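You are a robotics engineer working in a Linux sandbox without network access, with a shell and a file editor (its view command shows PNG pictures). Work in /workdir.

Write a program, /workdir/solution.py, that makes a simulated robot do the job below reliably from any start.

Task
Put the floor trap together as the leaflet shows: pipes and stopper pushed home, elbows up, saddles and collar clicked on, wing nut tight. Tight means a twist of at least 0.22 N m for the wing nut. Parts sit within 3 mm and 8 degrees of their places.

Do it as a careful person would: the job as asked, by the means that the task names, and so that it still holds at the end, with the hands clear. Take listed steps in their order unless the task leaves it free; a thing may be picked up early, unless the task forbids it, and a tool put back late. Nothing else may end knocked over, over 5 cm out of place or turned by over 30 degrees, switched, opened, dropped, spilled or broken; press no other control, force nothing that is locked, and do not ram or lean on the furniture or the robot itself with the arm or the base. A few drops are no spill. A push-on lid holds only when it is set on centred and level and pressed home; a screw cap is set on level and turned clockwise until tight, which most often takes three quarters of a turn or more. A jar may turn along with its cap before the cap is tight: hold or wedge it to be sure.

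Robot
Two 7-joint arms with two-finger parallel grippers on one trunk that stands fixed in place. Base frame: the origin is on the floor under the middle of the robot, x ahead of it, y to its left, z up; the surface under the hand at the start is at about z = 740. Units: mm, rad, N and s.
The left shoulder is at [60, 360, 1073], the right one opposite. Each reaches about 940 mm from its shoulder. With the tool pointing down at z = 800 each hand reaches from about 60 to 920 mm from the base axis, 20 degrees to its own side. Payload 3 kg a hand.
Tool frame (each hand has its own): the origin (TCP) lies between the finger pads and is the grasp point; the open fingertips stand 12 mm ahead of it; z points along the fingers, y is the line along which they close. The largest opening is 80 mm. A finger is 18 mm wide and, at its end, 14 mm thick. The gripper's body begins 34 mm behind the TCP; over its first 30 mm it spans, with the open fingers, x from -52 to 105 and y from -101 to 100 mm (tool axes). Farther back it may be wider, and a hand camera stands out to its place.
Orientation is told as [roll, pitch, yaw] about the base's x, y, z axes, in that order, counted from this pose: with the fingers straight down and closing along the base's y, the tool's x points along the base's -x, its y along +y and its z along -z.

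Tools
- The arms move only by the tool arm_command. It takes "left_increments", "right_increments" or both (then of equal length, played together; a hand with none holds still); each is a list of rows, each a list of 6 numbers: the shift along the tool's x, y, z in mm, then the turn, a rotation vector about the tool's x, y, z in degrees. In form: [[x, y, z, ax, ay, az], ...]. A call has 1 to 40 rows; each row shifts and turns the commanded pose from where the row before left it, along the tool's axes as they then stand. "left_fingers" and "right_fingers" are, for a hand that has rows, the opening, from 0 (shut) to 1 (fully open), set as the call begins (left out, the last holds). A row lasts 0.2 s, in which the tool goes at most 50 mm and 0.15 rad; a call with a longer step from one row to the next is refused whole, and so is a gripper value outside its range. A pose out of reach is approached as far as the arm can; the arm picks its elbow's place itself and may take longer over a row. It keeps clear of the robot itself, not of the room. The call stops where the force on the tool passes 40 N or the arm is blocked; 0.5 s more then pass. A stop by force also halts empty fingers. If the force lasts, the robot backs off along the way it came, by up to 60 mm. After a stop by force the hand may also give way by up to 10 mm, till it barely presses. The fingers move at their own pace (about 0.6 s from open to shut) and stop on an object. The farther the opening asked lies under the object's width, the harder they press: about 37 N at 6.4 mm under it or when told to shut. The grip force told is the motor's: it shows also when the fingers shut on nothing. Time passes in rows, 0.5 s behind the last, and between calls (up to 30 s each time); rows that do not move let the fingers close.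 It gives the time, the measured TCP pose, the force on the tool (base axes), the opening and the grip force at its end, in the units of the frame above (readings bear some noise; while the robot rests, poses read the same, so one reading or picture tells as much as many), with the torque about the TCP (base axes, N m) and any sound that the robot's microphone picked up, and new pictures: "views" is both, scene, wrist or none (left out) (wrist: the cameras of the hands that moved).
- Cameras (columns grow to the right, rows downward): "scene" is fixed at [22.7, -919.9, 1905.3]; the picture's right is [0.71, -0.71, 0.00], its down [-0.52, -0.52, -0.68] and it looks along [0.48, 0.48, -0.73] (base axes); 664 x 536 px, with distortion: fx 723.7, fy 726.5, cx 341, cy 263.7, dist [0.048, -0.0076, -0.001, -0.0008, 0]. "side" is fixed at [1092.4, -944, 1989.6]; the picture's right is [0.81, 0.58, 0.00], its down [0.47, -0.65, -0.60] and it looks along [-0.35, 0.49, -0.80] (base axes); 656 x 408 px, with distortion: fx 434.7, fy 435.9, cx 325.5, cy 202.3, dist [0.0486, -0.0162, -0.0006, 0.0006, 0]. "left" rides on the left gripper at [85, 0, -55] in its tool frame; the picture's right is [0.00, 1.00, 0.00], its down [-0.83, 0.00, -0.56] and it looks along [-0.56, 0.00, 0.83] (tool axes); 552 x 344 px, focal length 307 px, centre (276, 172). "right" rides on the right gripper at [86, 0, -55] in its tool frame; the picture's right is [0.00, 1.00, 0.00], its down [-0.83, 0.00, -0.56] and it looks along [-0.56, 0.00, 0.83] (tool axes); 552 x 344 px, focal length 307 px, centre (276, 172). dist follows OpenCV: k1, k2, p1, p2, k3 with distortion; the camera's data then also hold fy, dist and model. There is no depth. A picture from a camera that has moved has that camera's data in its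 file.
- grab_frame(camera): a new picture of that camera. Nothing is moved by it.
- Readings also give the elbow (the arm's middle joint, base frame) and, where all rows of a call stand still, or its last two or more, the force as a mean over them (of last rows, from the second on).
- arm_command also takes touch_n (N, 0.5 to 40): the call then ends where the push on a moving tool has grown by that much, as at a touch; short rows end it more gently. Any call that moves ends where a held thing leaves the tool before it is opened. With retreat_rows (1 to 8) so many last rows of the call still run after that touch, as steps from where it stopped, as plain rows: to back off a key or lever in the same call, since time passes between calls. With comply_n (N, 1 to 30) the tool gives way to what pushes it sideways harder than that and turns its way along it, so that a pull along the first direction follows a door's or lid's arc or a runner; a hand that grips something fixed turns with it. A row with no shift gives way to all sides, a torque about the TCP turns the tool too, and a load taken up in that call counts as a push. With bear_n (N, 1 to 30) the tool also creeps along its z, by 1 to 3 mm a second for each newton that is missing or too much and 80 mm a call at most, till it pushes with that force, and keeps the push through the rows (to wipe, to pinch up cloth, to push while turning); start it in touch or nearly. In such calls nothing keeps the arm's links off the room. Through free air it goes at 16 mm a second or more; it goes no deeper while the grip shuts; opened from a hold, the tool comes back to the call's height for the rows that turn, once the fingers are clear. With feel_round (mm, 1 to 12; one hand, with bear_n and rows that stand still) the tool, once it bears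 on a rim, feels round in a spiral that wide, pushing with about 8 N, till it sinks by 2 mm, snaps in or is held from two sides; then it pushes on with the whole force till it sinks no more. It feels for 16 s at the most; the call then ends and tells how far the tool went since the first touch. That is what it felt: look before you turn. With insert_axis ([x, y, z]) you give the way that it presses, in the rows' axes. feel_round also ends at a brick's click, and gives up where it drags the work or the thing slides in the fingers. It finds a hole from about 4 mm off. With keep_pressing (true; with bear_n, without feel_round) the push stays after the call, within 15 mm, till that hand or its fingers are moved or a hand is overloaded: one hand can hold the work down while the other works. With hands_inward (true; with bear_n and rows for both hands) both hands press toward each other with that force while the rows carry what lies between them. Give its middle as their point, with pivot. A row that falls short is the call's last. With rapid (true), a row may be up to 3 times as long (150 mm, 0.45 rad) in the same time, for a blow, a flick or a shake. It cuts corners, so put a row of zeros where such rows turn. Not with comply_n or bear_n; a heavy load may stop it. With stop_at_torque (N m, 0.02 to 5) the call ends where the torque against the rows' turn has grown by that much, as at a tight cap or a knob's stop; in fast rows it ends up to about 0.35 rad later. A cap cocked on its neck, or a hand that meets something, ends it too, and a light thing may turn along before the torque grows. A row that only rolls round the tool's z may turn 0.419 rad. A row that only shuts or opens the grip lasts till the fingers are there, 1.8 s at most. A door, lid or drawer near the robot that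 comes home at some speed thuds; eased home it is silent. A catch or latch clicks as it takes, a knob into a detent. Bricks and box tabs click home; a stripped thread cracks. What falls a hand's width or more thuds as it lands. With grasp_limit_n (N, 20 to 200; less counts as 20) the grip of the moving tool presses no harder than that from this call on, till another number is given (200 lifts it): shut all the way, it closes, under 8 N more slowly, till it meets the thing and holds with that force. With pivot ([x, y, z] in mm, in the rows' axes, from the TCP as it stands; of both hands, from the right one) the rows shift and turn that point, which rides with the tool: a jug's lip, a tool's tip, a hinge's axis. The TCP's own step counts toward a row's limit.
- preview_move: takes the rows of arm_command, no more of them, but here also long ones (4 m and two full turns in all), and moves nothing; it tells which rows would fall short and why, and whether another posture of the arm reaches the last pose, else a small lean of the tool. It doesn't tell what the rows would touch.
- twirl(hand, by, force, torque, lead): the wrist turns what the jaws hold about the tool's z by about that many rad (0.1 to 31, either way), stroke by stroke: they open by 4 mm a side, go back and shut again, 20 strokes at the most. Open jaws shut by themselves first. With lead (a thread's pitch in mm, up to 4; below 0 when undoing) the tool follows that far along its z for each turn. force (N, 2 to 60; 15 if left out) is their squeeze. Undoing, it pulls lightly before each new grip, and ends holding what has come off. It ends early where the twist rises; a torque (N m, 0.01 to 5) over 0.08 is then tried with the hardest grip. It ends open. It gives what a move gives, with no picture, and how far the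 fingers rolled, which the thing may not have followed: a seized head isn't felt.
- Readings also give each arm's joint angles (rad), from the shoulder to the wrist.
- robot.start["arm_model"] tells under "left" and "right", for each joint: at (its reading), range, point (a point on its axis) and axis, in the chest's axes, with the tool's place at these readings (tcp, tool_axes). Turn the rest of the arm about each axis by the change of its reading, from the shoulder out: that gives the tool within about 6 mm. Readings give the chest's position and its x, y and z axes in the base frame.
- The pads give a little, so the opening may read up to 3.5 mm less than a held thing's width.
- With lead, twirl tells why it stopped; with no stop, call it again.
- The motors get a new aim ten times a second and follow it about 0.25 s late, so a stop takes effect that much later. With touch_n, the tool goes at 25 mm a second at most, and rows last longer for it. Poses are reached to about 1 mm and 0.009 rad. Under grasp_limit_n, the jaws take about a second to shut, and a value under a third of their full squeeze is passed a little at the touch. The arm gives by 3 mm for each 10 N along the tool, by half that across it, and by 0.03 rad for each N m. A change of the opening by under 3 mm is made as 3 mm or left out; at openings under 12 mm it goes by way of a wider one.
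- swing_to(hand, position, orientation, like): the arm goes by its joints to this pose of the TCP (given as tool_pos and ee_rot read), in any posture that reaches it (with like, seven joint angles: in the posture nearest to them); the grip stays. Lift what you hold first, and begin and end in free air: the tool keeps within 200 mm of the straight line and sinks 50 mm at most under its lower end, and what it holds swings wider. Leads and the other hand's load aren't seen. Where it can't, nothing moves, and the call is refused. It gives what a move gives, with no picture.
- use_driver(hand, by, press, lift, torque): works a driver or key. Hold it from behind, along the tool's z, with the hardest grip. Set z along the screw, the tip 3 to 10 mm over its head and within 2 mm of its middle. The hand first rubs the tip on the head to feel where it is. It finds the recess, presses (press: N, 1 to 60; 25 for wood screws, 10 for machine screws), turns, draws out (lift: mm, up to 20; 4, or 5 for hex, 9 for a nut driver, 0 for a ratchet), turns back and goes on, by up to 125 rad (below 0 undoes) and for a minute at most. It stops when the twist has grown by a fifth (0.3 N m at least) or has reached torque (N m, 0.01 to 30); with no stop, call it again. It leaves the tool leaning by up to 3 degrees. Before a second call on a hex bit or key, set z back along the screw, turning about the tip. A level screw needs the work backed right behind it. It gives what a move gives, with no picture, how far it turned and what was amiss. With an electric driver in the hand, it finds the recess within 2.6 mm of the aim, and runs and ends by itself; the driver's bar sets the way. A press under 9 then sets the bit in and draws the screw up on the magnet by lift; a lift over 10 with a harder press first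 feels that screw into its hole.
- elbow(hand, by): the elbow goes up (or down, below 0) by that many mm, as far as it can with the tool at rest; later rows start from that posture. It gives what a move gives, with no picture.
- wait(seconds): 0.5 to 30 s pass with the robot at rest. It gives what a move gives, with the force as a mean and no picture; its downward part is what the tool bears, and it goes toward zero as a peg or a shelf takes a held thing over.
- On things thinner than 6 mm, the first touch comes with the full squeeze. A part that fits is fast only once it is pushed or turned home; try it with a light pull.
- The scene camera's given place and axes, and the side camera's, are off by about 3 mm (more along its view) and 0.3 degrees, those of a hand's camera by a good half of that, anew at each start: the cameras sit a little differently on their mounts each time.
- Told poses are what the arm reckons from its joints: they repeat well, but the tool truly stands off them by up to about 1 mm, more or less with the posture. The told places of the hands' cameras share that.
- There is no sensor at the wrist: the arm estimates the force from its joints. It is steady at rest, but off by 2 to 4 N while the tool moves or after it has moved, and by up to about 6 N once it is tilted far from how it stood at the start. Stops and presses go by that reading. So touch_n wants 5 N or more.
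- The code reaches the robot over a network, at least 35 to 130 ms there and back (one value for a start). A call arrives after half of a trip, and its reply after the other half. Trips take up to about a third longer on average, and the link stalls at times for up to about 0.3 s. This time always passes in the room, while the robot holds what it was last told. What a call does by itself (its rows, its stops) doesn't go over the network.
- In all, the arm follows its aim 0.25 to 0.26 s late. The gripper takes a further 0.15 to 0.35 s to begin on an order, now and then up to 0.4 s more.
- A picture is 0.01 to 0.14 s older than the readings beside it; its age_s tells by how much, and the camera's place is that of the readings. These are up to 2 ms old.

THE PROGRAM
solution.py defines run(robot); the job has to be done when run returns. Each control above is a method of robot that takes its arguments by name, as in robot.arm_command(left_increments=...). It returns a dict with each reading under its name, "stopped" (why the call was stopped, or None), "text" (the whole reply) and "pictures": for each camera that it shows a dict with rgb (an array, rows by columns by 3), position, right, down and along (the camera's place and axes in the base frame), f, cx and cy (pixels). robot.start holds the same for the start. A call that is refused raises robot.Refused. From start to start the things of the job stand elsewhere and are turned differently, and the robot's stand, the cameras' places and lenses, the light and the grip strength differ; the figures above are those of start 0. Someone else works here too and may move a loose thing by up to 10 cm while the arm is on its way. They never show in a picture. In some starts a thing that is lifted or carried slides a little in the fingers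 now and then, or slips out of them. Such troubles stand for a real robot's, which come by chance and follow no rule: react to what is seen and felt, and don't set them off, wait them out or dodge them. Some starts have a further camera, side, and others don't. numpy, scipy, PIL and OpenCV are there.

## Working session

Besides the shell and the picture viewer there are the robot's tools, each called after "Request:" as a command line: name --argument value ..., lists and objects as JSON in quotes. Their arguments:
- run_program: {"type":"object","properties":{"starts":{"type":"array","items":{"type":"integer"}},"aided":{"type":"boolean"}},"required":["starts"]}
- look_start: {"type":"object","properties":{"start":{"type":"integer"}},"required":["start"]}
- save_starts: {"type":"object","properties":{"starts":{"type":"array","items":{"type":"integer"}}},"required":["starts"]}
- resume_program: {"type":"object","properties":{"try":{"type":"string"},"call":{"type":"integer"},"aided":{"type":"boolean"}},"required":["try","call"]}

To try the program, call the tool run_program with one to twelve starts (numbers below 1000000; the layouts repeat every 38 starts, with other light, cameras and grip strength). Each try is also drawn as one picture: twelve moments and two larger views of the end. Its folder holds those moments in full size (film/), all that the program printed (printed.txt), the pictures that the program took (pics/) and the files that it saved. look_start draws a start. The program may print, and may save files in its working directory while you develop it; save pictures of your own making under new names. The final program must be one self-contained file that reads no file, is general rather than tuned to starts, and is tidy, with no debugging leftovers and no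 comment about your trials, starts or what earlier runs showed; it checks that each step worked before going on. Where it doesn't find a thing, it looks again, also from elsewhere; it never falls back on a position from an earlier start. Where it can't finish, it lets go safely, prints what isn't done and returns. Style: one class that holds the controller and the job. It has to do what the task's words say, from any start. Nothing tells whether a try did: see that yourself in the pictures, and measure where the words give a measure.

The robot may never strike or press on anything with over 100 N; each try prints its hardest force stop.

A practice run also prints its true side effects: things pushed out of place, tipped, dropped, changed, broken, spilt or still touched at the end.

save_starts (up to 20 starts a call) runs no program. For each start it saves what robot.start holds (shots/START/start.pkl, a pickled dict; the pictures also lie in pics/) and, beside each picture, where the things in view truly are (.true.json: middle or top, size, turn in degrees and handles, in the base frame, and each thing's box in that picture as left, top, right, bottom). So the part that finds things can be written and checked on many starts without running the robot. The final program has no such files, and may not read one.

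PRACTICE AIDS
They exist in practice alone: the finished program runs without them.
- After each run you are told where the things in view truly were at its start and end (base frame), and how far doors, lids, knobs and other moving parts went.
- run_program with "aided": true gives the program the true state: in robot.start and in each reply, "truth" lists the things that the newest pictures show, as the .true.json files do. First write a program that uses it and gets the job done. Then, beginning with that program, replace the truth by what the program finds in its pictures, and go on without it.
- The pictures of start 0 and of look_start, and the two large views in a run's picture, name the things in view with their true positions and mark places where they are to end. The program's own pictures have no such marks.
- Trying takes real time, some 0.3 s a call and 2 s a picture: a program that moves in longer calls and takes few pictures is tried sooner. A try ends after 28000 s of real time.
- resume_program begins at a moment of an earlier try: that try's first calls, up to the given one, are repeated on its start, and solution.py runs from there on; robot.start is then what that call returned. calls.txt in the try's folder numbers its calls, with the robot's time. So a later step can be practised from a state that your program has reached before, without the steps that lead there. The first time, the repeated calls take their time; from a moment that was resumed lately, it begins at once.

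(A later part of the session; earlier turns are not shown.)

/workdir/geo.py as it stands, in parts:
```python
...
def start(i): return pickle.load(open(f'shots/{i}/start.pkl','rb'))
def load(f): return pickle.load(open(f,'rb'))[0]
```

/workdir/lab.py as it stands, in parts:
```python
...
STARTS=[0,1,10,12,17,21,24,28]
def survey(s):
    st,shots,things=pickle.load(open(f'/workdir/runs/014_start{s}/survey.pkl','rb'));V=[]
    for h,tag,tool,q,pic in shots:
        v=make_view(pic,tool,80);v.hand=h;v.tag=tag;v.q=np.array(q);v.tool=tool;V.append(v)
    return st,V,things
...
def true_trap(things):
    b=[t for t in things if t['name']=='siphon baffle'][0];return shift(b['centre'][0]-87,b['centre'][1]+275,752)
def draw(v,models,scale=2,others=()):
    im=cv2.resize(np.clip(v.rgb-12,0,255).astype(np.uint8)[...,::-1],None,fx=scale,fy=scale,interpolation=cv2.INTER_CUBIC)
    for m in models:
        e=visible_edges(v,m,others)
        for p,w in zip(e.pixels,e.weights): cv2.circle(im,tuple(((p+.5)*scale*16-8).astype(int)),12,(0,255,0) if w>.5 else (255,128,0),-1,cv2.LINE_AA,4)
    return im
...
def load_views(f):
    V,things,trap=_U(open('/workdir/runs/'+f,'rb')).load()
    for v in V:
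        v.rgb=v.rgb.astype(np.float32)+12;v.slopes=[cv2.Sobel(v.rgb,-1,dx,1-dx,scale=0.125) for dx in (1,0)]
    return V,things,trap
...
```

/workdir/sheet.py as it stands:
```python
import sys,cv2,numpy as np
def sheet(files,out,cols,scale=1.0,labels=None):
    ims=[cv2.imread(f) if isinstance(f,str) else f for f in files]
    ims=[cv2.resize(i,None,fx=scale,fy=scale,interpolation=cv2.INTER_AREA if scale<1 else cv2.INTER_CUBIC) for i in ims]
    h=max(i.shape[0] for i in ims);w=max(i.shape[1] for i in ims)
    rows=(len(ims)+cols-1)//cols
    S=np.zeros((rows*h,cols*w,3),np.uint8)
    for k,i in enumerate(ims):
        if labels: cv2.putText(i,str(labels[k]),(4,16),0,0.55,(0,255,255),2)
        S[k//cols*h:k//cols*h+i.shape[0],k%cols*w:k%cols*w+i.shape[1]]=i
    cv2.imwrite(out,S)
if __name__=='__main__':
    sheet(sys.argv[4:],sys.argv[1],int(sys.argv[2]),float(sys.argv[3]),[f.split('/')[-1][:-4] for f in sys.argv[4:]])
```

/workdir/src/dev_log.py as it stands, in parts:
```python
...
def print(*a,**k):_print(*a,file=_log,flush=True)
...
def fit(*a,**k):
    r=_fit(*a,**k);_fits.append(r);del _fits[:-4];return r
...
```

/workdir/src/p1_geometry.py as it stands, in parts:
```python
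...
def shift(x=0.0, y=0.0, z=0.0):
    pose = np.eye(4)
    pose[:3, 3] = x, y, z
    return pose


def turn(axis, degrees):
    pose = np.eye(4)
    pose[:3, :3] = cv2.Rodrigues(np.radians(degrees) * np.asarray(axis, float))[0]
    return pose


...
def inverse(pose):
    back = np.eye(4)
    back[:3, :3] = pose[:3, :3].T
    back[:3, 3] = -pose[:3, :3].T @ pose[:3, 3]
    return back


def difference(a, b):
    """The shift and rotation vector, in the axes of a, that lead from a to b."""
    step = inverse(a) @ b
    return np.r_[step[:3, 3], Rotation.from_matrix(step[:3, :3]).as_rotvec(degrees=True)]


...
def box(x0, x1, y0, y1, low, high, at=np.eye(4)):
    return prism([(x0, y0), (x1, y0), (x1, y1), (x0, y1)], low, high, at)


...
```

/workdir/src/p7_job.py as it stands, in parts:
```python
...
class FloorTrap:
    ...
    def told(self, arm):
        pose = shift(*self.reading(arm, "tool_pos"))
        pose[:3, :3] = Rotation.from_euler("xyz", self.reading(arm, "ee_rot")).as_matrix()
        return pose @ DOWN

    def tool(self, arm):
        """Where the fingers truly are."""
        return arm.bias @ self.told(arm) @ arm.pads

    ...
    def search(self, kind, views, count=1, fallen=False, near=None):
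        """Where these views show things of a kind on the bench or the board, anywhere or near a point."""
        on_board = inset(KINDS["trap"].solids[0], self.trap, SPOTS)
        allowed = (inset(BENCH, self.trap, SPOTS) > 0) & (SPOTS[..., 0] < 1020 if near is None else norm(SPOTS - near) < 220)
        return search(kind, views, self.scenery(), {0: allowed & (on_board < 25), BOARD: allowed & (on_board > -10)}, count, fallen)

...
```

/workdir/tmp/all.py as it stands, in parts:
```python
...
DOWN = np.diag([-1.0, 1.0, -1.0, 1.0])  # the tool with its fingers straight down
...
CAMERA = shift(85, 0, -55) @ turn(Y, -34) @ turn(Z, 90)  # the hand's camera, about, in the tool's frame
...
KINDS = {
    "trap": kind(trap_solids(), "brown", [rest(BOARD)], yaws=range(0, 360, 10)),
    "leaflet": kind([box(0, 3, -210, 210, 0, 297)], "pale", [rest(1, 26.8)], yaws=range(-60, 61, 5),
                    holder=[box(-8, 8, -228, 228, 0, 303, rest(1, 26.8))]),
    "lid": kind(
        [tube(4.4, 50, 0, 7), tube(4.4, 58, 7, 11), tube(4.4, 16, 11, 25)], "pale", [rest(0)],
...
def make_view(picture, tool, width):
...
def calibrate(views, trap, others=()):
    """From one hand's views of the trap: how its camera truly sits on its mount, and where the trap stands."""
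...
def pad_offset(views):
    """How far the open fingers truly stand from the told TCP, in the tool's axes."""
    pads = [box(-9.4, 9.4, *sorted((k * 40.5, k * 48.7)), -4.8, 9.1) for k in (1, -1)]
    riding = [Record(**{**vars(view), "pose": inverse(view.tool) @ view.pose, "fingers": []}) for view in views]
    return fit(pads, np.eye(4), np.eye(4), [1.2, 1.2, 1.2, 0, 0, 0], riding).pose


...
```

View /workdir/tmp/a.png

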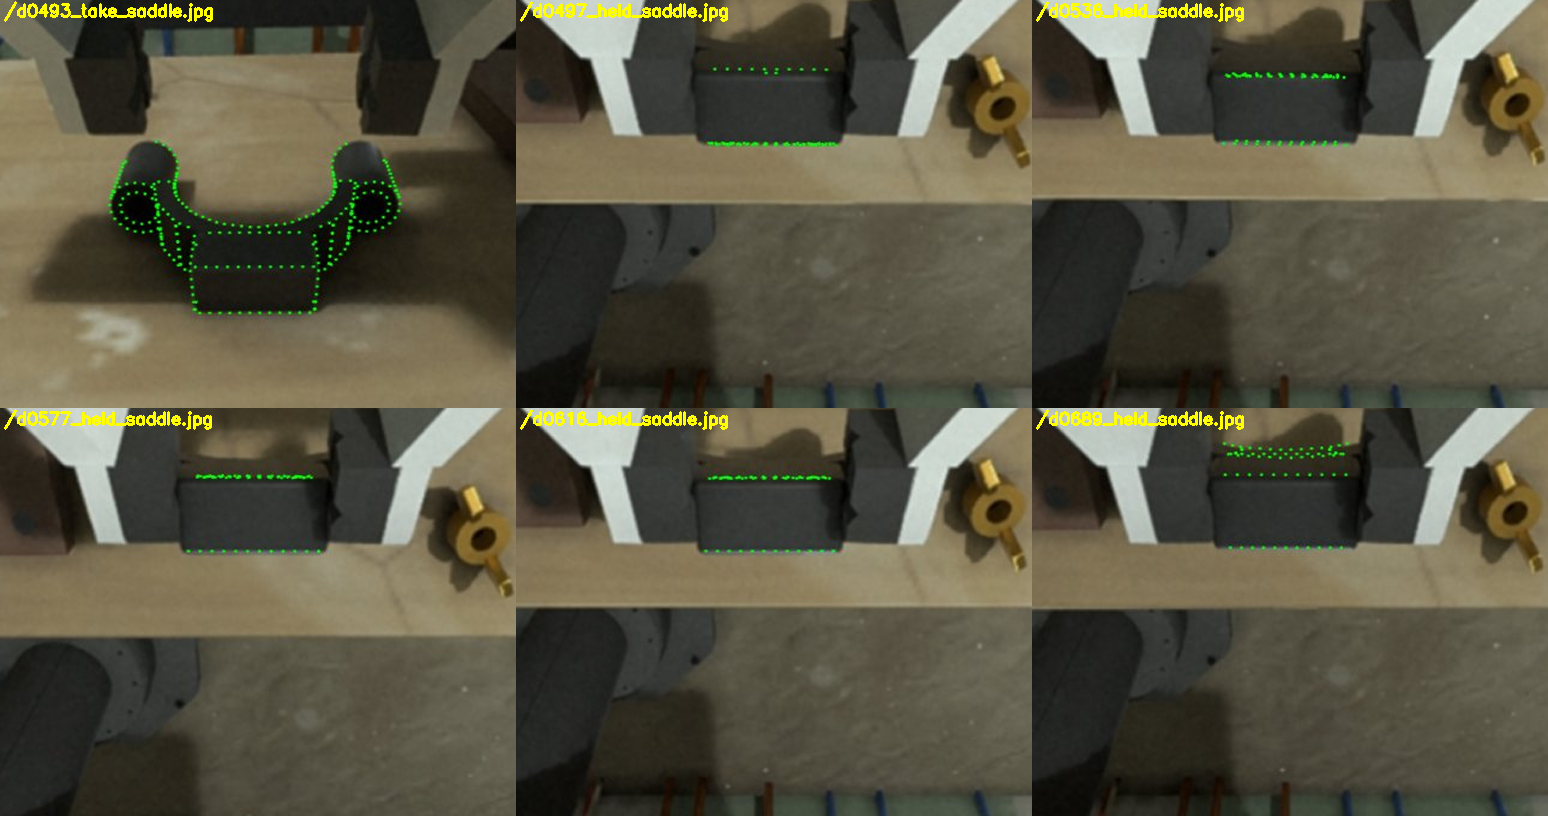

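```bash
cd /workdir && python3 - <<'E'
import glob,re,numpy as np
for f in sorted(glob.glob('runs/02[234]_*/log.txt')):
    cur=''
    for l in open(f):
        if 'TAKE' in l: cur=' '.join(l.split()[:5:1])+' '+re.search(r'w\d+ lean \S+',l).group(0)+(' home' if 'home' in l else '')
        m=re.match(r'   held \[(.*)\] q (\S+)/(\d+) (\S+)/(\d+)',l)
        if m:
            d=np.array(m.group(1).split(),float);a,n,b,k=map(float,m.groups()[1:])
            if b*k>1.25*a*n+4 or abs(d[:3]).max()>2.5 or abs(d[3:]).max()>4 or max(a,b)<0.35:print(f[5:-8],cur,d,'%.2f/%d %.2f/%d'%(a,n,b,k),'%.0f>%.0f'%(a*n,b*k))
E
```

```text
022_start1 #278 t530 TAKE branch l w47 lean 3>0 home [-2.7 -0.9 -0.5 -0.1 -1.3  0.1] 0.69/125 0.70/124 86>87
022_start1 #359 t657 TAKE saddle l w28 lean 26>65 [-1.3  0.  -0.9 -0.   6.6  0.1] 0.81/46 0.90/44 37>40
022_start1 #482 t885 TAKE bung l w12 lean 5>5 home [ 2.8  1.1  0.1 -0.1 -1.   0.2] 0.65/150 0.66/152 98>100
022_start3 #98 t194 TAKE bung l w47 lean 15>15 [ 2.7 -1.   1.2  0.1 -1.3 -0. ] 0.50/131 0.56/137 66>77
022_start3 #141 t317 TAKE outlet l w50 lean 2>3 [ 4.2 -0.  -0.8 -0.   0.3 -1.7] 0.73/321 0.74/321 234>238
022_start4 #98 t195 TAKE saddle r w8 lean 1>1 [-2.6 -0.2 -0.1 -0.  -0.2 -1.2] 0.64/192 0.64/196 123>125
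022_start4 #135 t304 TAKE baffle r w32 lean 8>10 home [ 0.2 -0.   2.9 -0.1 -1.   0.4] 0.70/122 0.70/123 85>86
022_start5 #169 t360 TAKE outlet l w50 lean 12>31 home [ 3.5 -0.9  0.7  0.   0.3 -0.1] 0.66/272 0.67/272 180>182
022_start5 #476 t891 TAKE saddle r w28 lean 16>75 [-7.4 -0.   8.2  0.3 23.4 -0.7] 0.41/36 0.67/36 15>24
022_start6 #139 t312 TAKE outlet l w50 lean 13>31 home [-4.7 -1.3  1.1  0.1  1.  -2.6] 0.26/261 0.46/259 68>119
022_start6 #188 t398 TAKE stopper l w43 lean 10>10 [-3.3  0.1  0.8 -0.1 -1.   0.1] 0.65/153 0.66/153 99>101
022_start6 #234 t479 TAKE branch l w47 lean 33>30 home [-5.1 -1.1 -0.5  0.3  0.6  0.5] 0.34/183 0.58/171 62>99
022_start6 #402 t750 TAKE saddle r w28 lean 21>70 [-7.4  0.   7.4  0.  20.  -0.4] 0.51/40 0.85/42 20>36
022_start6 #518 t979 TAKE saddle r w28 lean 26>65 [-1.  -0.   1.6  0.   7.  -0. ] 0.70/35 0.88/35 24>31
022_start6 #601 t1138 TAKE bung l w30 lean 15>15 home [-3.3 -1.4 -0.2  0.3  1.5 -0.4] 0.41/149 0.54/140 61>76
022_start8 #321 t645 TAKE branch l w47 lean 3>0 home [ 3.   1.   1.  -0.2 -0.6 -0.5] 0.71/134 0.72/137 95>99
022_start8 #353 t691 TAKE saddle r w28 lean 10>10 home [-0.2 -0.2  0.3  0.  -1.  -0.2] 0.32/207 0.33/205 66>68
023_start11 #305 t567 TAKE saddle r w28 lean 10>10 home [-0.4  0.1  0.7 -0.  -0.9 -0.2] 0.33/213 0.32/215 70>69
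023_start13 #196 t438 TAKE stopper l w45 lean 0>0 [-2.6 -1.3  1.2  0.   1.4 -1.6] 0.61/139 0.60/137 85>82
023_start13 #549 t1095 TAKE bung l w12 lean 15>15 [ 0.9 -0.1  5.1  0.   0.8  0.1] 0.63/144 0.64/138 91>88
023_start14 #219 t452 TAKE branch l w47 lean 3>3 [-2.6 -1.9  0.4  0.8 -0.5 -0.5] 0.75/123 0.76/125 92>95
023_start14 #431 t803 TAKE saddle r w28 lean 26>65 [-0.8 -0.   1.6  0.   7.9 -0.1] 0.77/46 0.88/35 35>31
023_start15 #333 t613 TAKE saddle l w28 lean 10>10 home [ 1.9 -1.   4.   0.5 -0.3  0.1] 0.53/209 0.54/211 111>114
023_start4 #163 t364 TAKE outlet r w50 lean 3>0 home [-2.9  0.2  3.9  0.   2.5  0. ] 0.74/305 0.75/304 226>228
024_start2 #256 t521 TAKE branch l w47 lean 3>0 home [  6.3   1.5  -2.   -2.9 -12.1   0.5] 0.21/125 0.46/162 26>75
024_start2 #256 t521 TAKE branch l w47 lean 3>0 home [-7.9  1.   3.   2.2  5.   2.3] 0.40/155 0.78/118 62>92
024_start2 #429 t828 TAKE saddle l w28 lean 10>10 home [-2.4  1.3  0.8 -3.2 -0.8  0.5] 0.25/225 0.42/213 56>89
024_start2 #481 t899 TAKE saddle r w28 lean 16>75 [-6.7 -0.   6.8 -0.1 24.8  0.4] 0.52/37 0.74/41 19>30
024_start2 #524 t991 TAKE saddle r w28 lean 17>75 [-10.   -0.   10.4  -0.2  22.3   1.3] 0.43/39 0.61/43 17>26
024_start2 #563 t1090 TAKE saddle r w28 lean 21>70 [-7.4  0.   6.7 -0.1 15.6  0.3] 0.41/41 0.83/32 17>27
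024_start2 #604 t1194 TAKE saddle r w28 lean 17>75 [-6.4  0.   6.6  0.  20.4 -0.2] 0.52/37 0.83/39 19>32
024_start2 #758 t1513 TAKE bung l w12 lean 0>0 home [-0.1  2.1 -0.  -2.7  7.2  4.7] 0.22/142 0.47/144 31>68
024_start2 #758 t1513 TAKE bung l w12 lean 0>0 home [ 1.5  0.7 -0.4  2.2 -8.4 -3.8] 0.48/146 0.70/148 70>104
024_start2 #819 t1603 TAKE bung l w12 lean 0>0 home [-5.1  1.2  6.  -0.6 -1.9  3.9] 0.26/117 0.43/110 30>47
024_start2 #819 t1603 TAKE bung l w12 lean 0>0 home [ 5.4  1.2 -6.2 -0.4  1.1 -3.1] 0.40/111 0.63/149 44>94
024_start22 #136 t299 TAKE outlet l w50 lean 2>3 [ 2.8 -0.8 -1.1  0.  -0.9 -0.6] 0.78/354 0.78/354 276>276
024_start22 #611 t1136 TAKE bung l w30 lean 15>15 home [ 0.4  0.1  7.2 -0.4 -1.6  1. ] 0.32/141 0.61/147 45>90
024_start22 #652 t1196 TAKE bung l w12 lean 0>0 home [-0.5 -1.5  2.2  0.2  5.1 -1.5] 0.49/137 0.50/136 67>68
024_start29 #192 t436 TAKE baffle r w32 lean 8>10 home [ 2.2 -1.   6.6  0.4 -3.9  0. ] 0.54/137 0.67/155 74>104
024_start37 #137 t313 TAKE outlet l w50 lean 12>31 home [ 0.1 -0.8 -2.6 -0.   0.1  0.2] 0.73/247 0.74/246 180>182
024_start37 #286 t539 TAKE branch l w47 lean 3>0 home [-2.6 -0.7  0.1  0.1 -1.2  0.2] 0.69/123 0.70/124 85>87
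024_start37 #411 t765 TAKE saddle l w28 lean 22>70 [-5.8 -0.   6.4  0.  14.2  0.1] 0.36/36 0.82/34 13>28
024_start4 #499 t976 TAKE saddle l w28 lean 26>65 [-1.2 -0.   4.3 -0.1 11.   0.2] 0.36/40 0.91/45 14>41
024_start4 #543 t1066 TAKE saddle l w28 lean 17>75 [-2.8  0.  -2.5  0.   1.1 -0.1] 0.65/36 0.68/36 23>24
024_start4 #626 t1233 TAKE saddle r w28 lean 10>10 home [ 1.6 -0.   6.9 -0.3 -0.1 -0.5] 0.22/204 0.38/211 45>80
024_start4 #652 t1298 TAKE bung l w30 lean 30>30 home [ 1.1 -0.3  5.2  0.2  1.   0.1] 0.70/111 0.71/113 78>80
```

```bash
cd /workdir && for s in 2 4 20 22 29 37; do grep -A2 " trap " runs/024_start$s/log.txt | cut -c1-150; done; awk '/^#256 t521 TAKE/{p=1} /^#467/{p=0} p' runs/024_start2/log.txt | cut -c1-150
```

```text
#98 t199 trap [644.1 -80.  752. ] 0.03 cpu 57
   right mount [-0.95, -0.95, -1.32, -0.01, -0.01, 0.05] pads [ 0.6 -0.1  0.4] bias [ 0.  -0.   0.1]
   left mount [-0.32, 0.06, -1.99, 0.03, -0.09, -0.04] pads [-0.8 -1.5 -0.3] bias [-2.3  2.   0. ]
--
The floor trap is put together.
#1027 t1972 end pics 159 cpu 214
#98 t197 trap [644.7 -80.1 752. ] 0.00 cpu 58
   right mount [-0.2, -1.67, -1.22, -0.05, 0.09, 0.16] pads [ 0.6 -0.2  0.3] bias [-0.   0.   0.1]
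   left mount [1.0, 0.27, 0.67, 0.06, -0.08, -0.07] pads [-1.6  0.3 -0.9] bias [-3.  -0.2  0.1]
--
The floor trap is put together.
#1071 t2088 end pics 180 cpu 206
#98 t198 trap [694.7  69.6 752. ] -0.06 cpu 64
   right mount [1.68, -0.22, 1.49, 0.0, 0.13, 0.05] pads [ 0.8 -0.2  0.3] bias [ 0.  -0.   0.1]
   left mount [-0.51, 0.39, 2.93, -0.12, 0.09, -0.14] pads [-1.3  0.1  0.7] bias [-2.8  0.3  0.1]
--
The floor trap is put together.
#973 t1649 end pics 126 cpu 118
#98 t197 trap [696.   19.3 752. ] -0.13 cpu 57
   right mount [-0.55, -1.8, 0.4, -0.02, 0.07, 0.06] pads [-0.2 -0.2 -0.4] bias [0. 0. 0.]
   left mount [-1.02, 0.39, 1.64, -0.03, -0.03, 0.07] pads [0.8 1.  0.2] bias [ 2.3 -1.1  0.1]
--
The floor trap is put together.
#916 t1642 end pics 139 cpu 137
#98 t203 trap [645.8 -78.9 752. ] -0.00 cpu 58
   right mount [-1.01, -0.68, 1.01, 0.01, 0.04, 0.02] pads [0.1 0.7 0.2] bias [-0.   0.  -0.1]
   left mount [0.49, 2.66, 0.12, -0.01, -0.2, -0.03] pads [ 1.4 -1.1  0.4] bias [2.2 1.6 0.1]
--
The floor trap is put together.
#886 t1721 end pics 141 cpu 142
#98 t202 trap [694.4  18.9 752. ] -0.22 cpu 58
   right mount [-0.34, -1.3, 0.26, -0.04, 0.13, 0.09] pads [ 0.9 -0.1  0.4] bias [-0.  -0.  -0.1]
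   left mount [0.19, -0.21, 0.25, -0.12, -0.08, 0.1] pads [-1.1  0.3 -0.6] bias [-1.6 -1.1 -0. ]
--
The floor trap is put together.
#879 t1634 end pics 130 cpu 135
#256 t521 TAKE branch l [669. 323. 776.] cost 1.1 w47 lean 3>0 sw [0. 0. 0.] home
   seen [-0.2 -0.6  0. ] q0.65 w 47.2
   held [  6.3   1.5  -2.   -2.9 -12.1   0.5] q 0.21/125 0.46/162
   seat [-0.5  0.3 -0.9] q0.61/175
   held [-7.9  1.   3.   2.2  5.   2.3] q 0.40/155 0.78/118
   seat [ 0.1  0.3 -0. ] q0.48/136
   #276 enter l [695.5  72.2 800.7] F[ 0 -1 -1] T0.02 w47.2  
   ahead 2.9 True
   #290 arm_command l [693.3  67.2 799.5] F[ 7 18  0] T0.28 w47.2  heard: snap
   push True calls 14 F [ 7.3 18.4 -0.5] ahead -2.5
#293 t573 TAKE branch l [487. 326. 776.] cost 1.1 w47 lean 3>0 sw [0. 0. 0.] home
   seen [-0.  -0.6 -0.1] q0.67 w 47.2
   held [ 1.2 -0.3  0.2  0.1 -1.2  0.6] q 0.73/117 0.71/111
   seat [-0.4 -0.3 -0.1] q0.52/255
   held [-0.2  0.2 -0.2 -0.1  0.2  0.5] q 0.82/107 0.81/111
   seat [-0.4 -0.1 -0.1] q0.51/200
   #309 enter l [ 505.1 -181.6  801.7] F[-2  1  2] T0.09 w47.2 row 11 (left): F changed by as much as was asked; the commanded pose now lies on the ro
   #310 enter l [ 517.8 -171.4  802.5] F[-1 -1  0] T0.35 w47.2 row 3 (left): it sank and bears again, or is held from two sides the left tool went sin
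   ahead -0.2 True
   #319 arm_command l [ 519.2 -171.4  800.1] F[-12 -13  -3] T0.39 w47.2  heard: snap
   push True calls 9 F [-12.3 -13.1  -3. ] ahead -1.4
#322 t617 TAKE saddle r [ 828. -179.  748.] cost 20.0 w17 lean 5>5 sw [0. 0. 0.] [ 491. -340.  748.]
   seen [-0.2  0.2  0. ] q0.61 w 15.8
   held [-0.6 -0.5 -0.4  0.2 -0.6  1.1] q 0.65/176 0.66/172
   #339 arm_command r [ 542.5 -340.9  755.9] F[0 0 1] T0.24 w15.8 row 11 (right): F changed by as much as was asked; the commanded pose now lies on th
#342 t660 TAKE saddle r [ 520. -340.  748.] cost 11.7 w28 lean 26>65 sw [0. 0. 0.] [ 520. -340.  740.]
   seen [ 1.8 -1.9  0.3] q0.57 w 27.0
   held [ 0.1  0.   1.4  0.   1.1 -0. ] q 0.53/40 0.88/34
   #358 arm_command r [ 530.5 -339.9  798.7] F[ 1 -1  0] T0.17 w27.0 row 10 (right): F changed by as much as was asked; the commanded pose now lies on
#361 t703 TAKE saddle r [ 520. -340.  769.] cost 0.8 w28 lean 10>10 sw [0. 0. 0.] home
   seen [ 1.8  1.5 -0. ] q0.57 w 27.0
   held [-0.8  0.1  0.2 -0.   0.2  0.1] q 0.49/204 0.49/203
   seat [-0.4  1.3 -0.2] q0.57/269
   held [-0.6 -0.2  0.4  0.1 -0.3 -0.2] q 0.36/207 0.36/208
   seat [-0.1  1.6 -0.7] q0.62/269
   #378 enter r [ 676.3 -177.6  817.6] F[1 0 1] T0.17 w27.0  
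   ahead 2.6 True
   #385 arm_command r [ 676.1 -177.3  815.1] F[-3  2 14] T0.17 w27.0  heard: snap
   push True calls 7 F [-3.4  2.2 13.5] ahead 0.1
#388 t746 TAKE saddle r [ 816. -287.  748.] cost 16.8 w28 lean 9>9 sw [0. 0. 0.] [565.  46. 760.]
   seen [ 0.1  0.7 -0.2] q0.56 w 27.0
   held [-0.8 -0.5  0.9 -0.3  0.6 -0.4] q 0.68/353 0.68/352
   #404 arm_command r [519.9  71.2 768.8] F[0 1 1] T0.22 w27.0 row 11 (right): F changed by as much as was asked; the commanded pose now lies on the r
#407 t782 TAKE saddle l [540.  60. 760.] cost 11.7 w28 lean 26>65 sw [0. 0. 0.] [520. 380. 740.]
   seen [-0.2 -1.3 -0.2] q0.62 w 27.0
   held [-1.2  0.  -1.7  0.1  0.3 -0.2] q 0.61/51 0.87/34
   #426 arm_command l [530.1 379.5 797.6] F[ 2 -1  4] T0.43 w27.0 row 12 (left): F changed by as much as was asked; the commanded pose now lies on the
#429 t828 TAKE saddle l [520. 380. 769.] cost 0.8 w28 lean 10>10 sw [0. 0. 0.] home
   seen [-0.  -0.3 -0.6] q0.60 w 27.0
   held [-2.4  1.3  0.8 -3.2 -0.8  0.5] q 0.25/225 0.42/213
   seat [ 0.2 -0.  -0.4] q0.62/313
   held [ 0.2  0.3  0.   0.2 -1.2 -0.4] q 0.39/209 0.43/220
   seat [ 0.1  0.1 -0.6] q0.64/317
   #446 enter l [679.9  18.3 818.1] F[ 1 -3  0] T0.14 w27.0  
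   ahead 3.7 True
   #463 arm_command l [679.8  19.2 815.9] F[-3  0  2] T0.05 w27.0 row 1 (left): F passed its limit at 45 N (the readings are from after the stop) 
   push False calls 17 F [-3.2 -0.4  2.3] ahead 1.5
   short 0.9
   verify [ 0.6  0.2  0.9  0.3 -0.2  0.2] q0.54/122
```

```bash
cd /workdir && python3 - <<'E'
import glob,re,numpy as np
for f in sorted(glob.glob('runs/02[234]_*/log.txt')):
    H={'r':[],'l':[]};P={};S={'r':[],'l':[]}
    for l in open(f):
        m=re.match(r'   (r|l)\w+ mount .* pads \[(.*?)\]',l)
        if m:P[m.group(1)]=np.array(m.group(2).split(),float)
        if 'TAKE' in l: h=l.split()[4];H[h].append(np.zeros(6));S[h].append(np.zeros(3));n=l.split()[3]
        m=re.match(r'   held \[(.*)\] q (\S+)/(\d+) (\S+)/(\d+)',l)
        if m:H[h][-1]=H[h][-1]+np.array(m.group(1).split(),float)
    print(f[5:-8],*['%s pads %s held %s'%(h,P[h],np.median([x for x in H[h] if x.any()],0)[:3].round(1)) for h in 'rl'])
E
```

```text
022_start1 r pads [ 0.6 -0.4  0.8] held [-0.5  0.4  0.6] l pads [-1.4  0.4 -0.1] held [-0.6  0.8  0.1]
022_start3 r pads [-0.2 -0.2  0.1] held [-0.2  0.1  0.2] l pads [1.5 0.  0.3] held [ 0.8 -0.8  0.6]
022_start4 r pads [ 0.7 -0.1 -0. ] held [-0.3  0.   0.6] l pads [-1.6  0.3 -0.7] held [-0.3  0.  -0.1]
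022_start5 r pads [0.7 0.2 0.3] held [-0.7  0.2  1. ] l pads [-0.7  0.6 -0.5] held [-0.8  0.2 -0.1]
022_start6 r pads [ 0.1 -0.3 -0.1] held [-0.9  0.   1.2] l pads [ 1.1  1.6 -0. ] held [-0.6 -1.  -0.2]
022_start8 r pads [0.  0.2 0.2] held [-0.5 -0.6  0.1] l pads [ 1.7 -1.3  0.5] held [ 0.  -0.1  0.1]
023_start11 r pads [-0.2 -0.   0.2] held [-0.4 -0.2  0.2] l pads [1.5 0.5 0.2] held [ 0.  -1.   0.1]
023_start13 r pads [-0.  -0.2 -0.1] held [-0.8  0.2  0.8] l pads [0.7 1.4 0.3] held [-1.1 -0.8  0.3]
023_start14 r pads [ 0.  -0.4 -0.4] held [-0.1  0.3  0.4] l pads [1.  1.  0.2] held [-0.3 -1.4  0. ]
023_start15 r pads [-0.1  0.3 -0.3] held [-0.8 -0.1  0.5] l pads [ 1.3 -0.2  0.4] held [ 0.3 -1.   0.2]
023_start4 r pads [ 0.6 -0.2  0.3] held [0.8 0.1 0. ] l pads [-1.5  0.5 -0.9] held [-0.1  0.7 -0.1]
023_start9 r pads [ 0.8 -0.5  0.4] held [-0.4  0.4  1.2] l pads [-0.9  0.8 -0.4] held [-0.3  0.1  0.1]
024_start2 r pads [ 0.6 -0.1  0.4] held [-0.5  0.   0.9] l pads [-0.8 -1.5 -0.3] held [-0.4  2.   0.1]
024_start20 r pads [ 0.8 -0.2  0.3] held [0.6 0.2 0.9] l pads [-1.3  0.1  0.7] held [0.1 0.7 0.1]
024_start22 r pads [-0.2 -0.2 -0.4] held [-0.5  0.   0.7] l pads [0.8 1.  0.2] held [-0.6 -1.1  0.3]
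024_start29 r pads [0.1 0.7 0.2] held [ 0.  -0.8  0.8] l pads [ 1.4 -1.1  0.4] held [0.4 0.7 0.3]
024_start37 r pads [ 0.9 -0.1  0.4] held [-0.1  0.2  1. ] l pads [-1.1  0.3 -0.6] held [-0.3  0.  -0.1]
024_start4 r pads [ 0.6 -0.2  0.3] held [-0.1  0.3  0.5] l pads [-1.6  0.3 -0.9] held [0.1 0.  0.6]
```

```bash
cd /workdir && cat > t31.py <<'E'
from lab import *
pads=[box(-9.4, 9.4, *sorted((k * 40.5, k * 48.7)), -4.8, 9.1) for k in (1, -1)]
ims=[]
for f in sys.argv[1:]:
    V,things,trap=load_views(f);v=V[0]
    v=Record(**{**vars(v),'pose':inverse(v.tool)@v.pose,'fingers':[]})
    im=draw(v,[pads],4)[::-1,::-1];ims.append(np.hstack([im[80:640,300:800],im[80:640,1400:1900]]))
    print(pad_offset(V)[:3,3])
sheet(ims,'tmp/a.png',1,1.0)
E
ls runs/024_start2/views* runs/024_start22/views*; python3 t31.py 024_start2/views_193.pkl 024_start22/views_224.pkl
```

```text
runs/024_start2/views_193.pkl
runs/024_start2/views_524.pkl
runs/024_start2/views_563.pkl
runs/024_start2/views_604.pkl
runs/024_start2/views_677.pkl
runs/024_start22/views_224.pkl
runs/024_start22/views_447.pkl
[ 1.78 -0.66  0.7 ]
[ 1.43 -0.69 -1.6 ]
```

View /workdir/tmp/a.png

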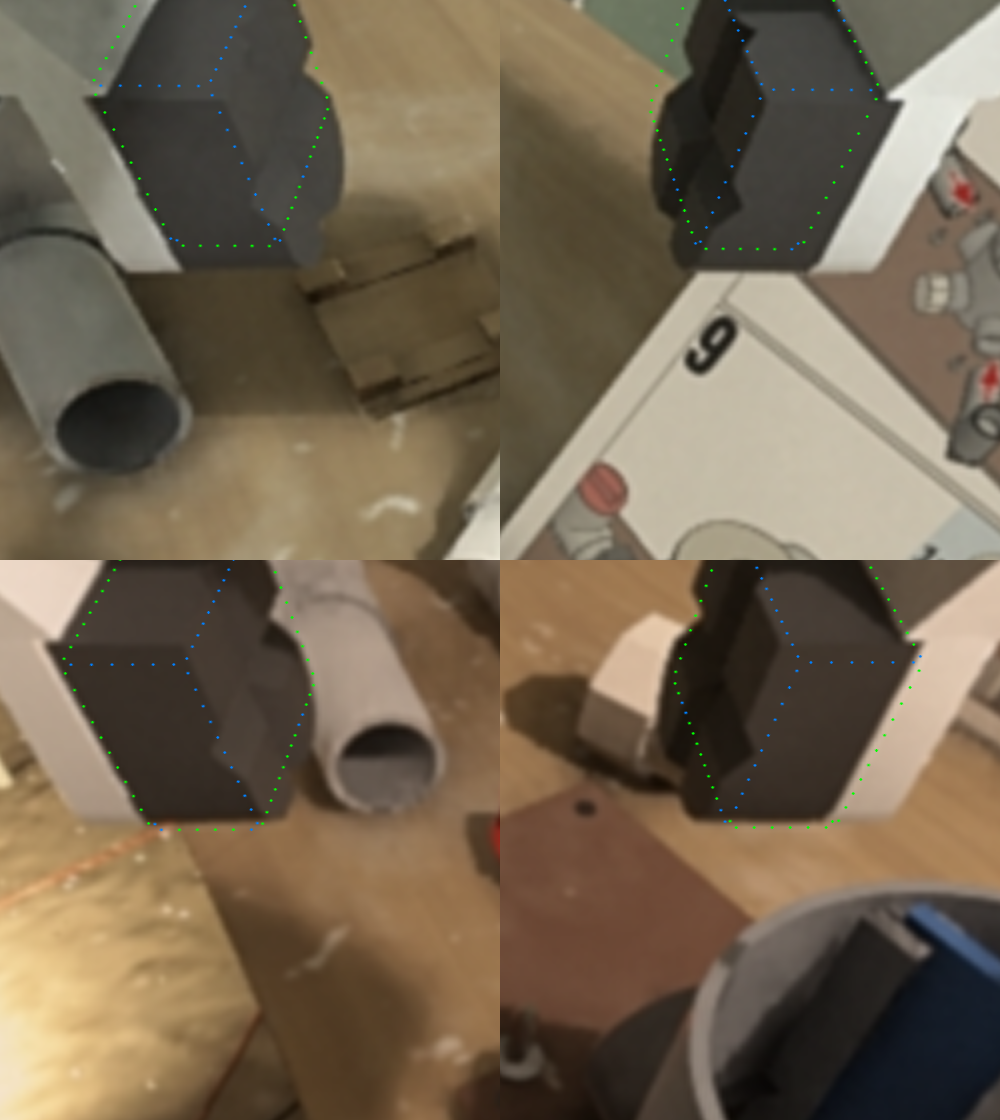

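```bash
cd /workdir && cat > t32.py <<'E'
from lab import *
for f in sys.argv[1:]:
    V,things,trap=load_views(f);print(f)
    for v in V:
        print(difference(CAMERA,inverse(v.tool)@v.pose),pad_offset([v])[:3,3],v.tool[:3,3].round())
E
python3 t32.py 024_start2/views_193.pkl 024_start22/views_224.pkl 024_start2/views_524.pkl 024_start20/views_98.pkl
```

```text
024_start2/views_193.pkl
[-1.02 -2.11 -2.1  -0.18 -0.17 -0.11] [ 1.86 -0.76  0.63] [764.  25. 974.]
[ 0.31  0.09 -1.   -0.22 -0.07 -0.09] [-0.46  0.82  0.21] [720. 145. 973.]
[ 2.68 -0.25 -0.84 -0.25 -0.02 -0.01] [-0.51  3.14  0.47] [831. 209. 974.]
[ 2.94 -2.34 -1.79 -0.15  0.   -0.02] [1.92 3.5  1.02] [856. 147. 989.]
024_start22/views_224.pkl
[-0.55  0.67  2.25 -0.24 -0.08  0.13] [-0.4   0.63 -0.36] [549.  50. 973.]
[-1.92 -0.91  1.55 -0.28 -0.06  0.18] [ 1.35 -0.7  -0.16] [506. 170. 973.]
[-3.24  0.46  2.15 -0.22 -0.04  0.12] [-0.12 -1.93 -0.34] [617. 234. 974.]
[-3.16  1.46  2.91 -0.19 -0.17  0.13] [-1.29 -2.12 -0.22] [697. 153. 973.]
024_start2/views_524.pkl
[-0.83 -0.52 -2.35 -0.28  0.    0.09] [ 0.47 -0.24 -0.19] [ 470. -254.  974.]
[ 0.01 -0.36 -2.09 -0.28 -0.08  0.01] [ 0.21  0.45 -0.04] [ 427. -374.  974.]
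[-0.23  0.58 -1.73 -0.17 -0.09 -0.03] [-0.57  0.18 -0.06] [ 537. -438.  973.]
[-1.34  0.83 -1.54 -0.12  0.01  0.04] [-1.05 -0.69 -0.  ] [ 618. -358.  973.]
024_start20/views_98.pkl
[ 1.22 -0.83  0.53 -0.28  0.16  0.07] [ 1.18 -0.38  0.2 ] [ 541. -421. 1080.]
[ 1.77 -0.65  0.8  -0.19  0.13  0.03] [1.   0.12 0.44] [ 719. -479. 1072.]
[ 2.3  -0.48  0.92 -0.21  0.13  0.04] [0.74 0.62 0.45] [ 720. -500. 1060.]
[ 0.95 -0.27  1.09 -0.25  0.11  0.05] [ 0.44 -0.71  0.4 ] [ 689. -250. 1061.]
[ 1.5  -0.4   0.97 -0.23  0.12  0.07] [ 0.67 -0.21  0.4 ] [ 720. -130. 1070.]
[ 1.43 -0.58  0.57 -0.2   0.12  0.04] [ 0.95 -0.23  0.23] [ 540. -120. 1080.]
[ 0.99 -0.14  1.21 -0.22  0.11  0.14] [ 0.25 -0.72  0.46] [669. 142. 988.]
[ 1.38 -0.07  0.6  -0.18  0.11 -0.07] [ 0.63 -0.26 -0.01] [623.  95. 987.]
[ 1.71 -0.69  0.75 -0.21  0.09  0.05] [ 0.93 -0.04  0.43] [632.  24. 988.]
[ 2.33 -0.18  0.77 -0.14  0.11 -0.01] [0.63 0.66 0.25] [696.  -8. 987.]
[ 2.09  0.61  1.31 -0.12  0.1   0.06] [-0.2   0.38  0.27] [751.  14. 987.]
[ 1.77  0.41  1.13 -0.16  0.13  0.11] [-0.12  0.1   0.2 ] [730.  41. 998.]
[-0.24 -1.15  2.86 -0.39  0.01 -0.23] [1.39 0.29 1.27] [ 540.  420. 1080.]
[-0.1  -1.02  3.09 -0.34  0.1  -0.12] [1.18 0.54 1.46] [ 720.  480. 1070.]
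[-1.97 -0.09  3.11 -0.37  0.11 -0.12] [ 0.38 -1.3   0.88] [ 720.  500. 1060.]
[ 1.16  0.23  3.2  -0.3   0.04 -0.08] [0.16 1.64 0.94] [ 691.  250. 1059.]
[ 0.04 -1.26  2.82 -0.42  0.02 -0.19] [1.5  0.55 1.26] [ 719.  130. 1070.]
[-0.47 -1.02  2.91 -0.32  0.03 -0.21] [1.35 0.11 1.36] [ 540.  120. 1080.]
[ 0.65  0.    3.16 -0.26  0.05 -0.08] [0.41 1.14 1.06] [669.  -4. 988.]
[ 0.37 -0.95  2.58 -0.39  0.06 -0.18] [1.4  0.94 0.95] [624.  42. 987.]
[-1.25 -0.94  2.44 -0.36  0.1  -0.1 ] [ 1.53 -0.64  0.84] [632. 113. 987.]
[-1.82 -0.22  2.83 -0.32  0.16 -0.15] [ 0.75 -1.    0.75] [696. 146. 987.]
[-1.69  0.88  3.78 -0.31  0.09 -0.11] [-0.66 -1.05  0.97] [750. 124. 988.]
[-0.77  1.33  4.19 -0.29  0.11 -0.18] [-1.16 -0.05  1.1 ] [772.  69. 987.]
```

```bash
cd /workdir && cat > t33.py <<'E'
from lab import *
for s in STARTS[:5]:
    st,V,things=survey(s)
    for h in('right','left'):
        W=[v for v in V if v.hand==h]
        A=np.vstack([np.c_[v.tool[:3,:3],np.eye(3)] for v in W]);b=np.concatenate([v.told[:3,3]-v.tool[:3,3] for v in W])
        x=np.linalg.lstsq(A,b,rcond=None)[0];r=b-A@x;x0=np.linalg.lstsq(A[:,:3],b,rcond=None)[0]
        print(s,h,len(W),'c',x[:3],'delta',x[3:],'rms %.2f'%r.std(),'without %.2f'%(b-A[:,:3]@x0).std(),'rot sd',np.std([difference(CAMERA,inverse(v.tool)@v.told)[3:] for v in W],0))
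E
python3 t33.py; grep -n "survey" -r exp.py dev.py base.py src/dev_*.py | head; cat start0/pics/000_left.json start0/pics/000_right.json
```

```text
0 right 12 c [ 85.57   0.02 -54.46] delta [-0.8   0.04  0.92] rms 0.16 without 0.44 rot sd [0.03 0.04 0.04]
0 left 10 c [ 85.2   -0.05 -55.39] delta [ 1.52 -0.53 -1.14] rms 0.23 without 0.79 rot sd [0.04 0.04 0.06]
1 right 12 c [ 85.07  -0.08 -55.22] delta [-0.87 -0.37  0.59] rms 0.15 without 0.42 rot sd [0.04 0.05 0.05]
1 left 13 c [ 85.16   0.03 -55.55] delta [ 1.76  0.6  -1.26] rms 0.15 without 0.82 rot sd [0.05 0.04 0.04]
10 right 12 c [ 85.12  -0.05 -55.11] delta [-0.6   0.43  0.44] rms 0.16 without 0.43 rot sd [0.04 0.04 0.05]
10 left 11 c [ 85.04  -0.06 -54.96] delta [ 1.06 -0.85 -0.61] rms 0.20 without 0.71 rot sd [0.04 0.03 0.04]
12 right 11 c [ 85.     0.05 -54.46] delta [-0.08 -0.63  1.13] rms 0.18 without 0.33 rot sd [0.08 0.07 0.03]
12 left 12 c [ 85.07   0.07 -54.91] delta [ 0.31  1.42 -0.54] rms 0.20 without 0.64 rot sd [0.08 0.07 0.05]
17 right 13 c [ 85.05   0.03 -55.62] delta [-0.4   0.42 -0.16] rms 0.30 without 0.42 rot sd [0.06 0.04 0.05]
17 left 12 c [ 85.3   -0.08 -55.97] delta [ 0.62 -1.19 -1.52] rms 0.20 without 0.75 rot sd [0.04 0.06 0.04]
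exp.py:25:    pickle.dump((st,shots,list(things.values())),open('survey.pkl','wb'))
{"position": [524.2, 231.0, 1224.1], "right": [0.0012, 1.0, -0.0002], "down": [0.8271, -0.0009, 0.5621], "along": [0.5621, -0.0009, -0.8271], "f": 307.1, "cx": 276.0, "cy": 172.0, "age_s": 0.032}{"position": [451.7, -295.6, 1218.3], "right": [-0.0011, 1.0, -0.0003], "down": [0.8269, 0.0011, 0.5623], "along": [0.5623, 0.0004, -0.8269], "f": 307.1, "cx": 276.0, "cy": 172.0, "age_s": 0.022}
```

```bash
cd /workdir && export OMP_NUM_THREADS=1 && cat > t34.py <<'E'
from lab import *
for s in STARTS:
    st,V,things=survey(s);T=true_trap(things)
    for mode in (0,1):
        line='%2d %d'%(s,mode)
        for h in('right','left'):
            W=[v for v in V if v.hand==h]
            if mode:
                for v in W:v.told=v.told.copy();v.told[:3,3]=(v.tool@CAMERA)[:3,3]
            m,seen=calibrate(W,T);p=pad_offset(W)[:3,3]
            q=np.mean([f.quality for f in (fit(KINDS['trap'].solids,seen,seen,[.01]*6,[v],rounds=1) for v in W) if f.seen>300])
            line+=' | %s %s mount %s pads %s q%.3f'%(h[0],(seen-T)[:3,3].round(1),m[:3].round(1),p.round(1),q)
        print(line,flush=True)
E
python3 t34.py
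```

```text
 0 0 | r [-0.  -0.4  0. ] mount [-3.   2.1  4.6] pads [ 1.1 -0.1 -0.1] q0.578 | l [ 1.2 -0.6 -0.1] mount [0.1 0.2 1. ] pads [-1.4 -0.6 -0.6] q0.567
 0 1 | r [ 0.8 -0.5 -0.1] mount [-3.   1.8  4. ] pads [ 0.4 -0.2 -0.3] q0.575 | l [-0.2 -0.1  0.2] mount [-0.  -0.5  1.3] pads [ 0.3 -0.1 -0.2] q0.579
 1 0 | r [0.5 0.  0.3] mount [-0.7 -1.1  0.6] pads [ 0.7 -0.4  0.8] q0.587 | l [ 3.9  0.3 -0.1] mount [ 1.3 -1.6  0.2] pads [-1.6  0.6 -0.2] q0.608
 1 1 | r [1.4 0.5 0.1] mount [-0.7 -0.7 -0.1] pads [ 0.2 -0.1  0.6] q0.587 | l [ 2.  -0.3  0.3] mount [ 1.2 -1.9  0.4] pads [ 0.3 -0.1  0.1] q0.599
10 0 | r [ 0.6  0.7 -0.1] mount [-0.4  0.4  1.1] pads [0.3 0.2 0.3] q0.610 | l [ 2.3 -1.5 -0.1] mount [-0.8 -1.4 -0. ] pads [-0.9 -0.6  0.1] q0.538
10 1 | r [ 1.2  0.3 -0.2] mount [-0.7  0.5  0.6] pads [ 0.1 -0.3  0.1] q0.603 | l [ 1.3 -0.6  0. ] mount [-1.1 -1.8  0.5] pads [ 0.3 -0.1  0.3] q0.533
12 0 | r [-0.2 -0.1 -0. ] mount [ 0.4 -0.8  0. ] pads [ 0.2 -0.  -0.6] q0.577 | l [-0.4  1.8 -0.2] mount [-0.6  0.4 -5.9] pads [-0.3  1.8  0.1] q0.566
12 1 | r [-0.1  0.5 -0.1] mount [ 0.1 -0.5 -0.4] pads [-0.1  0.2 -0.5] q0.578 | l [-0.8  0.5 -0.1] mount [-0.9 -0.1 -5.5] pads [0.3 0.  0.1] q0.574
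17 0 | r [ 0.3 -0.7 -0.1] mount [0.8 0.2 0.1] pads [0.2 0.2 0.4] q0.484 | l [ 1.5 -1.2 -0.2] mount [ 1.2 -0.7  1.2] pads [-0.7 -1.2 -0.4] q0.632
17 1 | r [ 0.8 -1.2 -0.1] mount [ 0.7  0.3 -0.3] pads [ 0.3 -0.3  0.4] q0.467 | l [1.  0.1 0.1] mount [ 0.9 -1.2  1.3] pads [ 0.5 -0.1 -0.4] q0.629
21 0 | r [0.5 1.2 0.1] mount [ 1.3 -2.1 -1.3] pads [0.8 0.  1. ] q0.495 | l [ 3.2 -0.5 -0.2] mount [ 0.5 -1.4  0.8] pads [-1.2 -0.5 -0.3] q0.535
21 1 | r [1.3 1.3 0.1] mount [ 0.9 -1.9 -1.8] pads [ 0.  -0.3  0.7] q0.491 | l [ 1.6 -0.1 -0.1] mount [ 0.4 -1.9  1.4] pads [ 0.3 -0.   0.3] q0.542
24 0 | r [ 0.9 -0.9 -0.2] mount [-0.7 -1.7 -5.1] pads [-0.1 -0.3  0. ] q0.590 | l [ 0.7  0.6 -0. ] mount [1.3 0.9 0.2] pads [ 0.6  1.  -0.1] q0.616
24 1 | r [ 0.4 -0.5 -0.4] mount [-0.5 -1.5 -5.4] pads [0.2 0.1 0.2] q0.590 | l [ 1.6 -0.3  0.1] mount [1.1 0.6 0.6] pads [ 0.2 -0.  -0.3] q0.608
28 0 | r [1.4 0.  0. ] mount [-1.3  0.1 -2.6] pads [-0.2  0.2 -0.1] q0.589 | l [-0.5 -0.5 -0.2] mount [-0.1 -0.3 -0. ] pads [ 1.3 -0.1  0.1] q0.504
28 1 | r [ 0.9 -0.2 -0.3] mount [-1.2  0.1 -2.8] pads [0.2 0.1 0.2] q0.589 | l [ 1.1  0.1 -0.1] mount [-1.  -1.2  0.2] pads [ 0.5 -0.2 -0.3] q0.505
```

```bash
cd /workdir && export OMP_NUM_THREADS=1 && cat > t34.py <<'E'
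from lab import *
C=[]
for s in range(38):
    try:st=pickle.load(open(f'shots/{s}/start.pkl','rb'))
    except FileNotFoundError:continue
    for h in('right','left'):
        t=shift(*st[h+'_tool_pos']);t[:3,:3]=Rotation.from_euler('xyz',st[h+'_ee_rot']).as_matrix();t=t@DOWN
        v=make_view(st['pictures'][h],t,80);C.append(np.r_[difference(CAMERA,inverse(t)@v.told),v.f])
print(len(C),np.min(C,0),np.max(C,0))
for s in STARTS:
    st,V,things=survey(s);T=true_trap(things)
    for mode in (1,2):
        line='%2d %d'%(s,mode)
        for h in('right','left'):
            W=[v for v in V if v.hand==h]
            for v in W:
                v.told=v.told.copy();v.told[:3,3]=(v.tool@CAMERA)[:3,3]
                if mode==2:v.told=v.tool@CAMERA@turn(X,-.2)
            m,seen=calibrate(W,T);p=pad_offset(W)[:3,3]
            F=[f for f in (fit(KINDS['trap'].solids,seen,seen,[1,1,0,0,0,0],[v],rounds=3) for v in W) if f.seen>300]
            line+=' | %s %s pads %s sd %.2f'%(h[0],(seen-T)[:3,3].round(1),p.round(1),np.sqrt(np.mean([f.moved[:2]**2 for f in F])))
        print(line,flush=True)
E
python3 t34.py
```

```text
76 [ -1.87  -2.3   -1.39  -0.34  -0.11  -0.13 307.1 ] [  1.8    1.19   1.84  -0.1    0.13   0.17 307.1 ]
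 0 1 | r [ 0.8 -0.5 -0.1] pads [ 0.4 -0.2 -0.3] sd 0.14 | l [-0.2 -0.1  0.2] pads [ 0.3 -0.1 -0.2] sd 0.15
 0 2 | r [ 0.9 -0.5 -0.1] pads [ 0.3 -0.3 -0.3] sd 0.21 | l [-0.   0.1  0. ] pads [ 0.3  0.  -0. ] sd 0.16
 1 1 | r [1.4 0.5 0.1] pads [ 0.2 -0.1  0.6] sd 0.16 | l [ 2.  -0.3  0.3] pads [ 0.3 -0.1  0.1] sd 0.18
 1 2 | r [1.1 0.4 0.3] pads [ 0.3 -0.1  0.6] sd 0.18 | l [ 1.8 -0.2  0.4] pads [ 0.3 -0.   0. ] sd 0.22
10 1 | r [ 1.2  0.3 -0.2] pads [ 0.1 -0.3  0.1] sd 0.16 | l [ 1.3 -0.6  0. ] pads [ 0.3 -0.1  0.3] sd 0.13
10 2 | r [ 1.3  0.1 -0.1] pads [ 0.2 -0.2  0.1] sd 0.16 | l [ 1.3 -0.8  0.1] pads [ 0.2 -0.1  0.2] sd 0.11
12 1 | r [-0.1  0.5 -0.1] pads [-0.1  0.2 -0.5] sd 0.18 | l [-0.8  0.5 -0.1] pads [0.3 0.  0.1] sd 0.12
12 2 | r [-0.2 -0.  -0.1] pads [ 0.2 -0.  -0.6] sd 0.17 | l [-0.9 -0.1 -0.1] pads [ 0.1 -0.1  0.1] sd 0.13
17 1 | r [ 0.8 -1.2 -0.1] pads [ 0.3 -0.3  0.4] sd 0.23 | l [1.  0.1 0.1] pads [ 0.5 -0.1 -0.4] sd 0.15
17 2 | r [ 1. -1.  0.] pads [ 0.1 -0.2  0.3] sd 0.17 | l [1.  0.4 0.3] pads [ 0.5  0.  -0.5] sd 0.21
21 1 | r [1.3 1.3 0.1] pads [ 0.  -0.3  0.7] sd 0.23 | l [ 1.6 -0.1 -0.1] pads [ 0.3 -0.   0.3] sd 0.19
21 2 | r [ 1.   1.1 -0.2] pads [ 0.1 -0.1  1. ] sd 0.21 | l [ 1.4 -0.2 -0.1] pads [ 0.4 -0.   0.2] sd 0.24
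24 1 | r [ 0.4 -0.5 -0.4] pads [0.2 0.1 0.2] sd 0.27 | l [ 1.6 -0.3  0.1] pads [ 0.2 -0.  -0.3] sd 0.24
24 2 | r [ 0.6 -0.5 -0.1] pads [0.1 0.1 0. ] sd 0.17 | l [ 1.6 -0.3 -0. ] pads [ 0.1 -0.  -0.2] sd 0.19
28 1 | r [ 0.9 -0.2 -0.3] pads [0.2 0.1 0.2] sd 0.15 | l [ 1.1  0.1 -0.1] pads [ 0.5 -0.2 -0.3] sd 0.15
28 2 | r [ 0.8 -0.2 -0.2] pads [ 0.2 -0.   0.1] sd 0.17 | l [ 1.2  0.6 -0. ] pads [ 0.6 -0.  -0.1] sd 0.24
```

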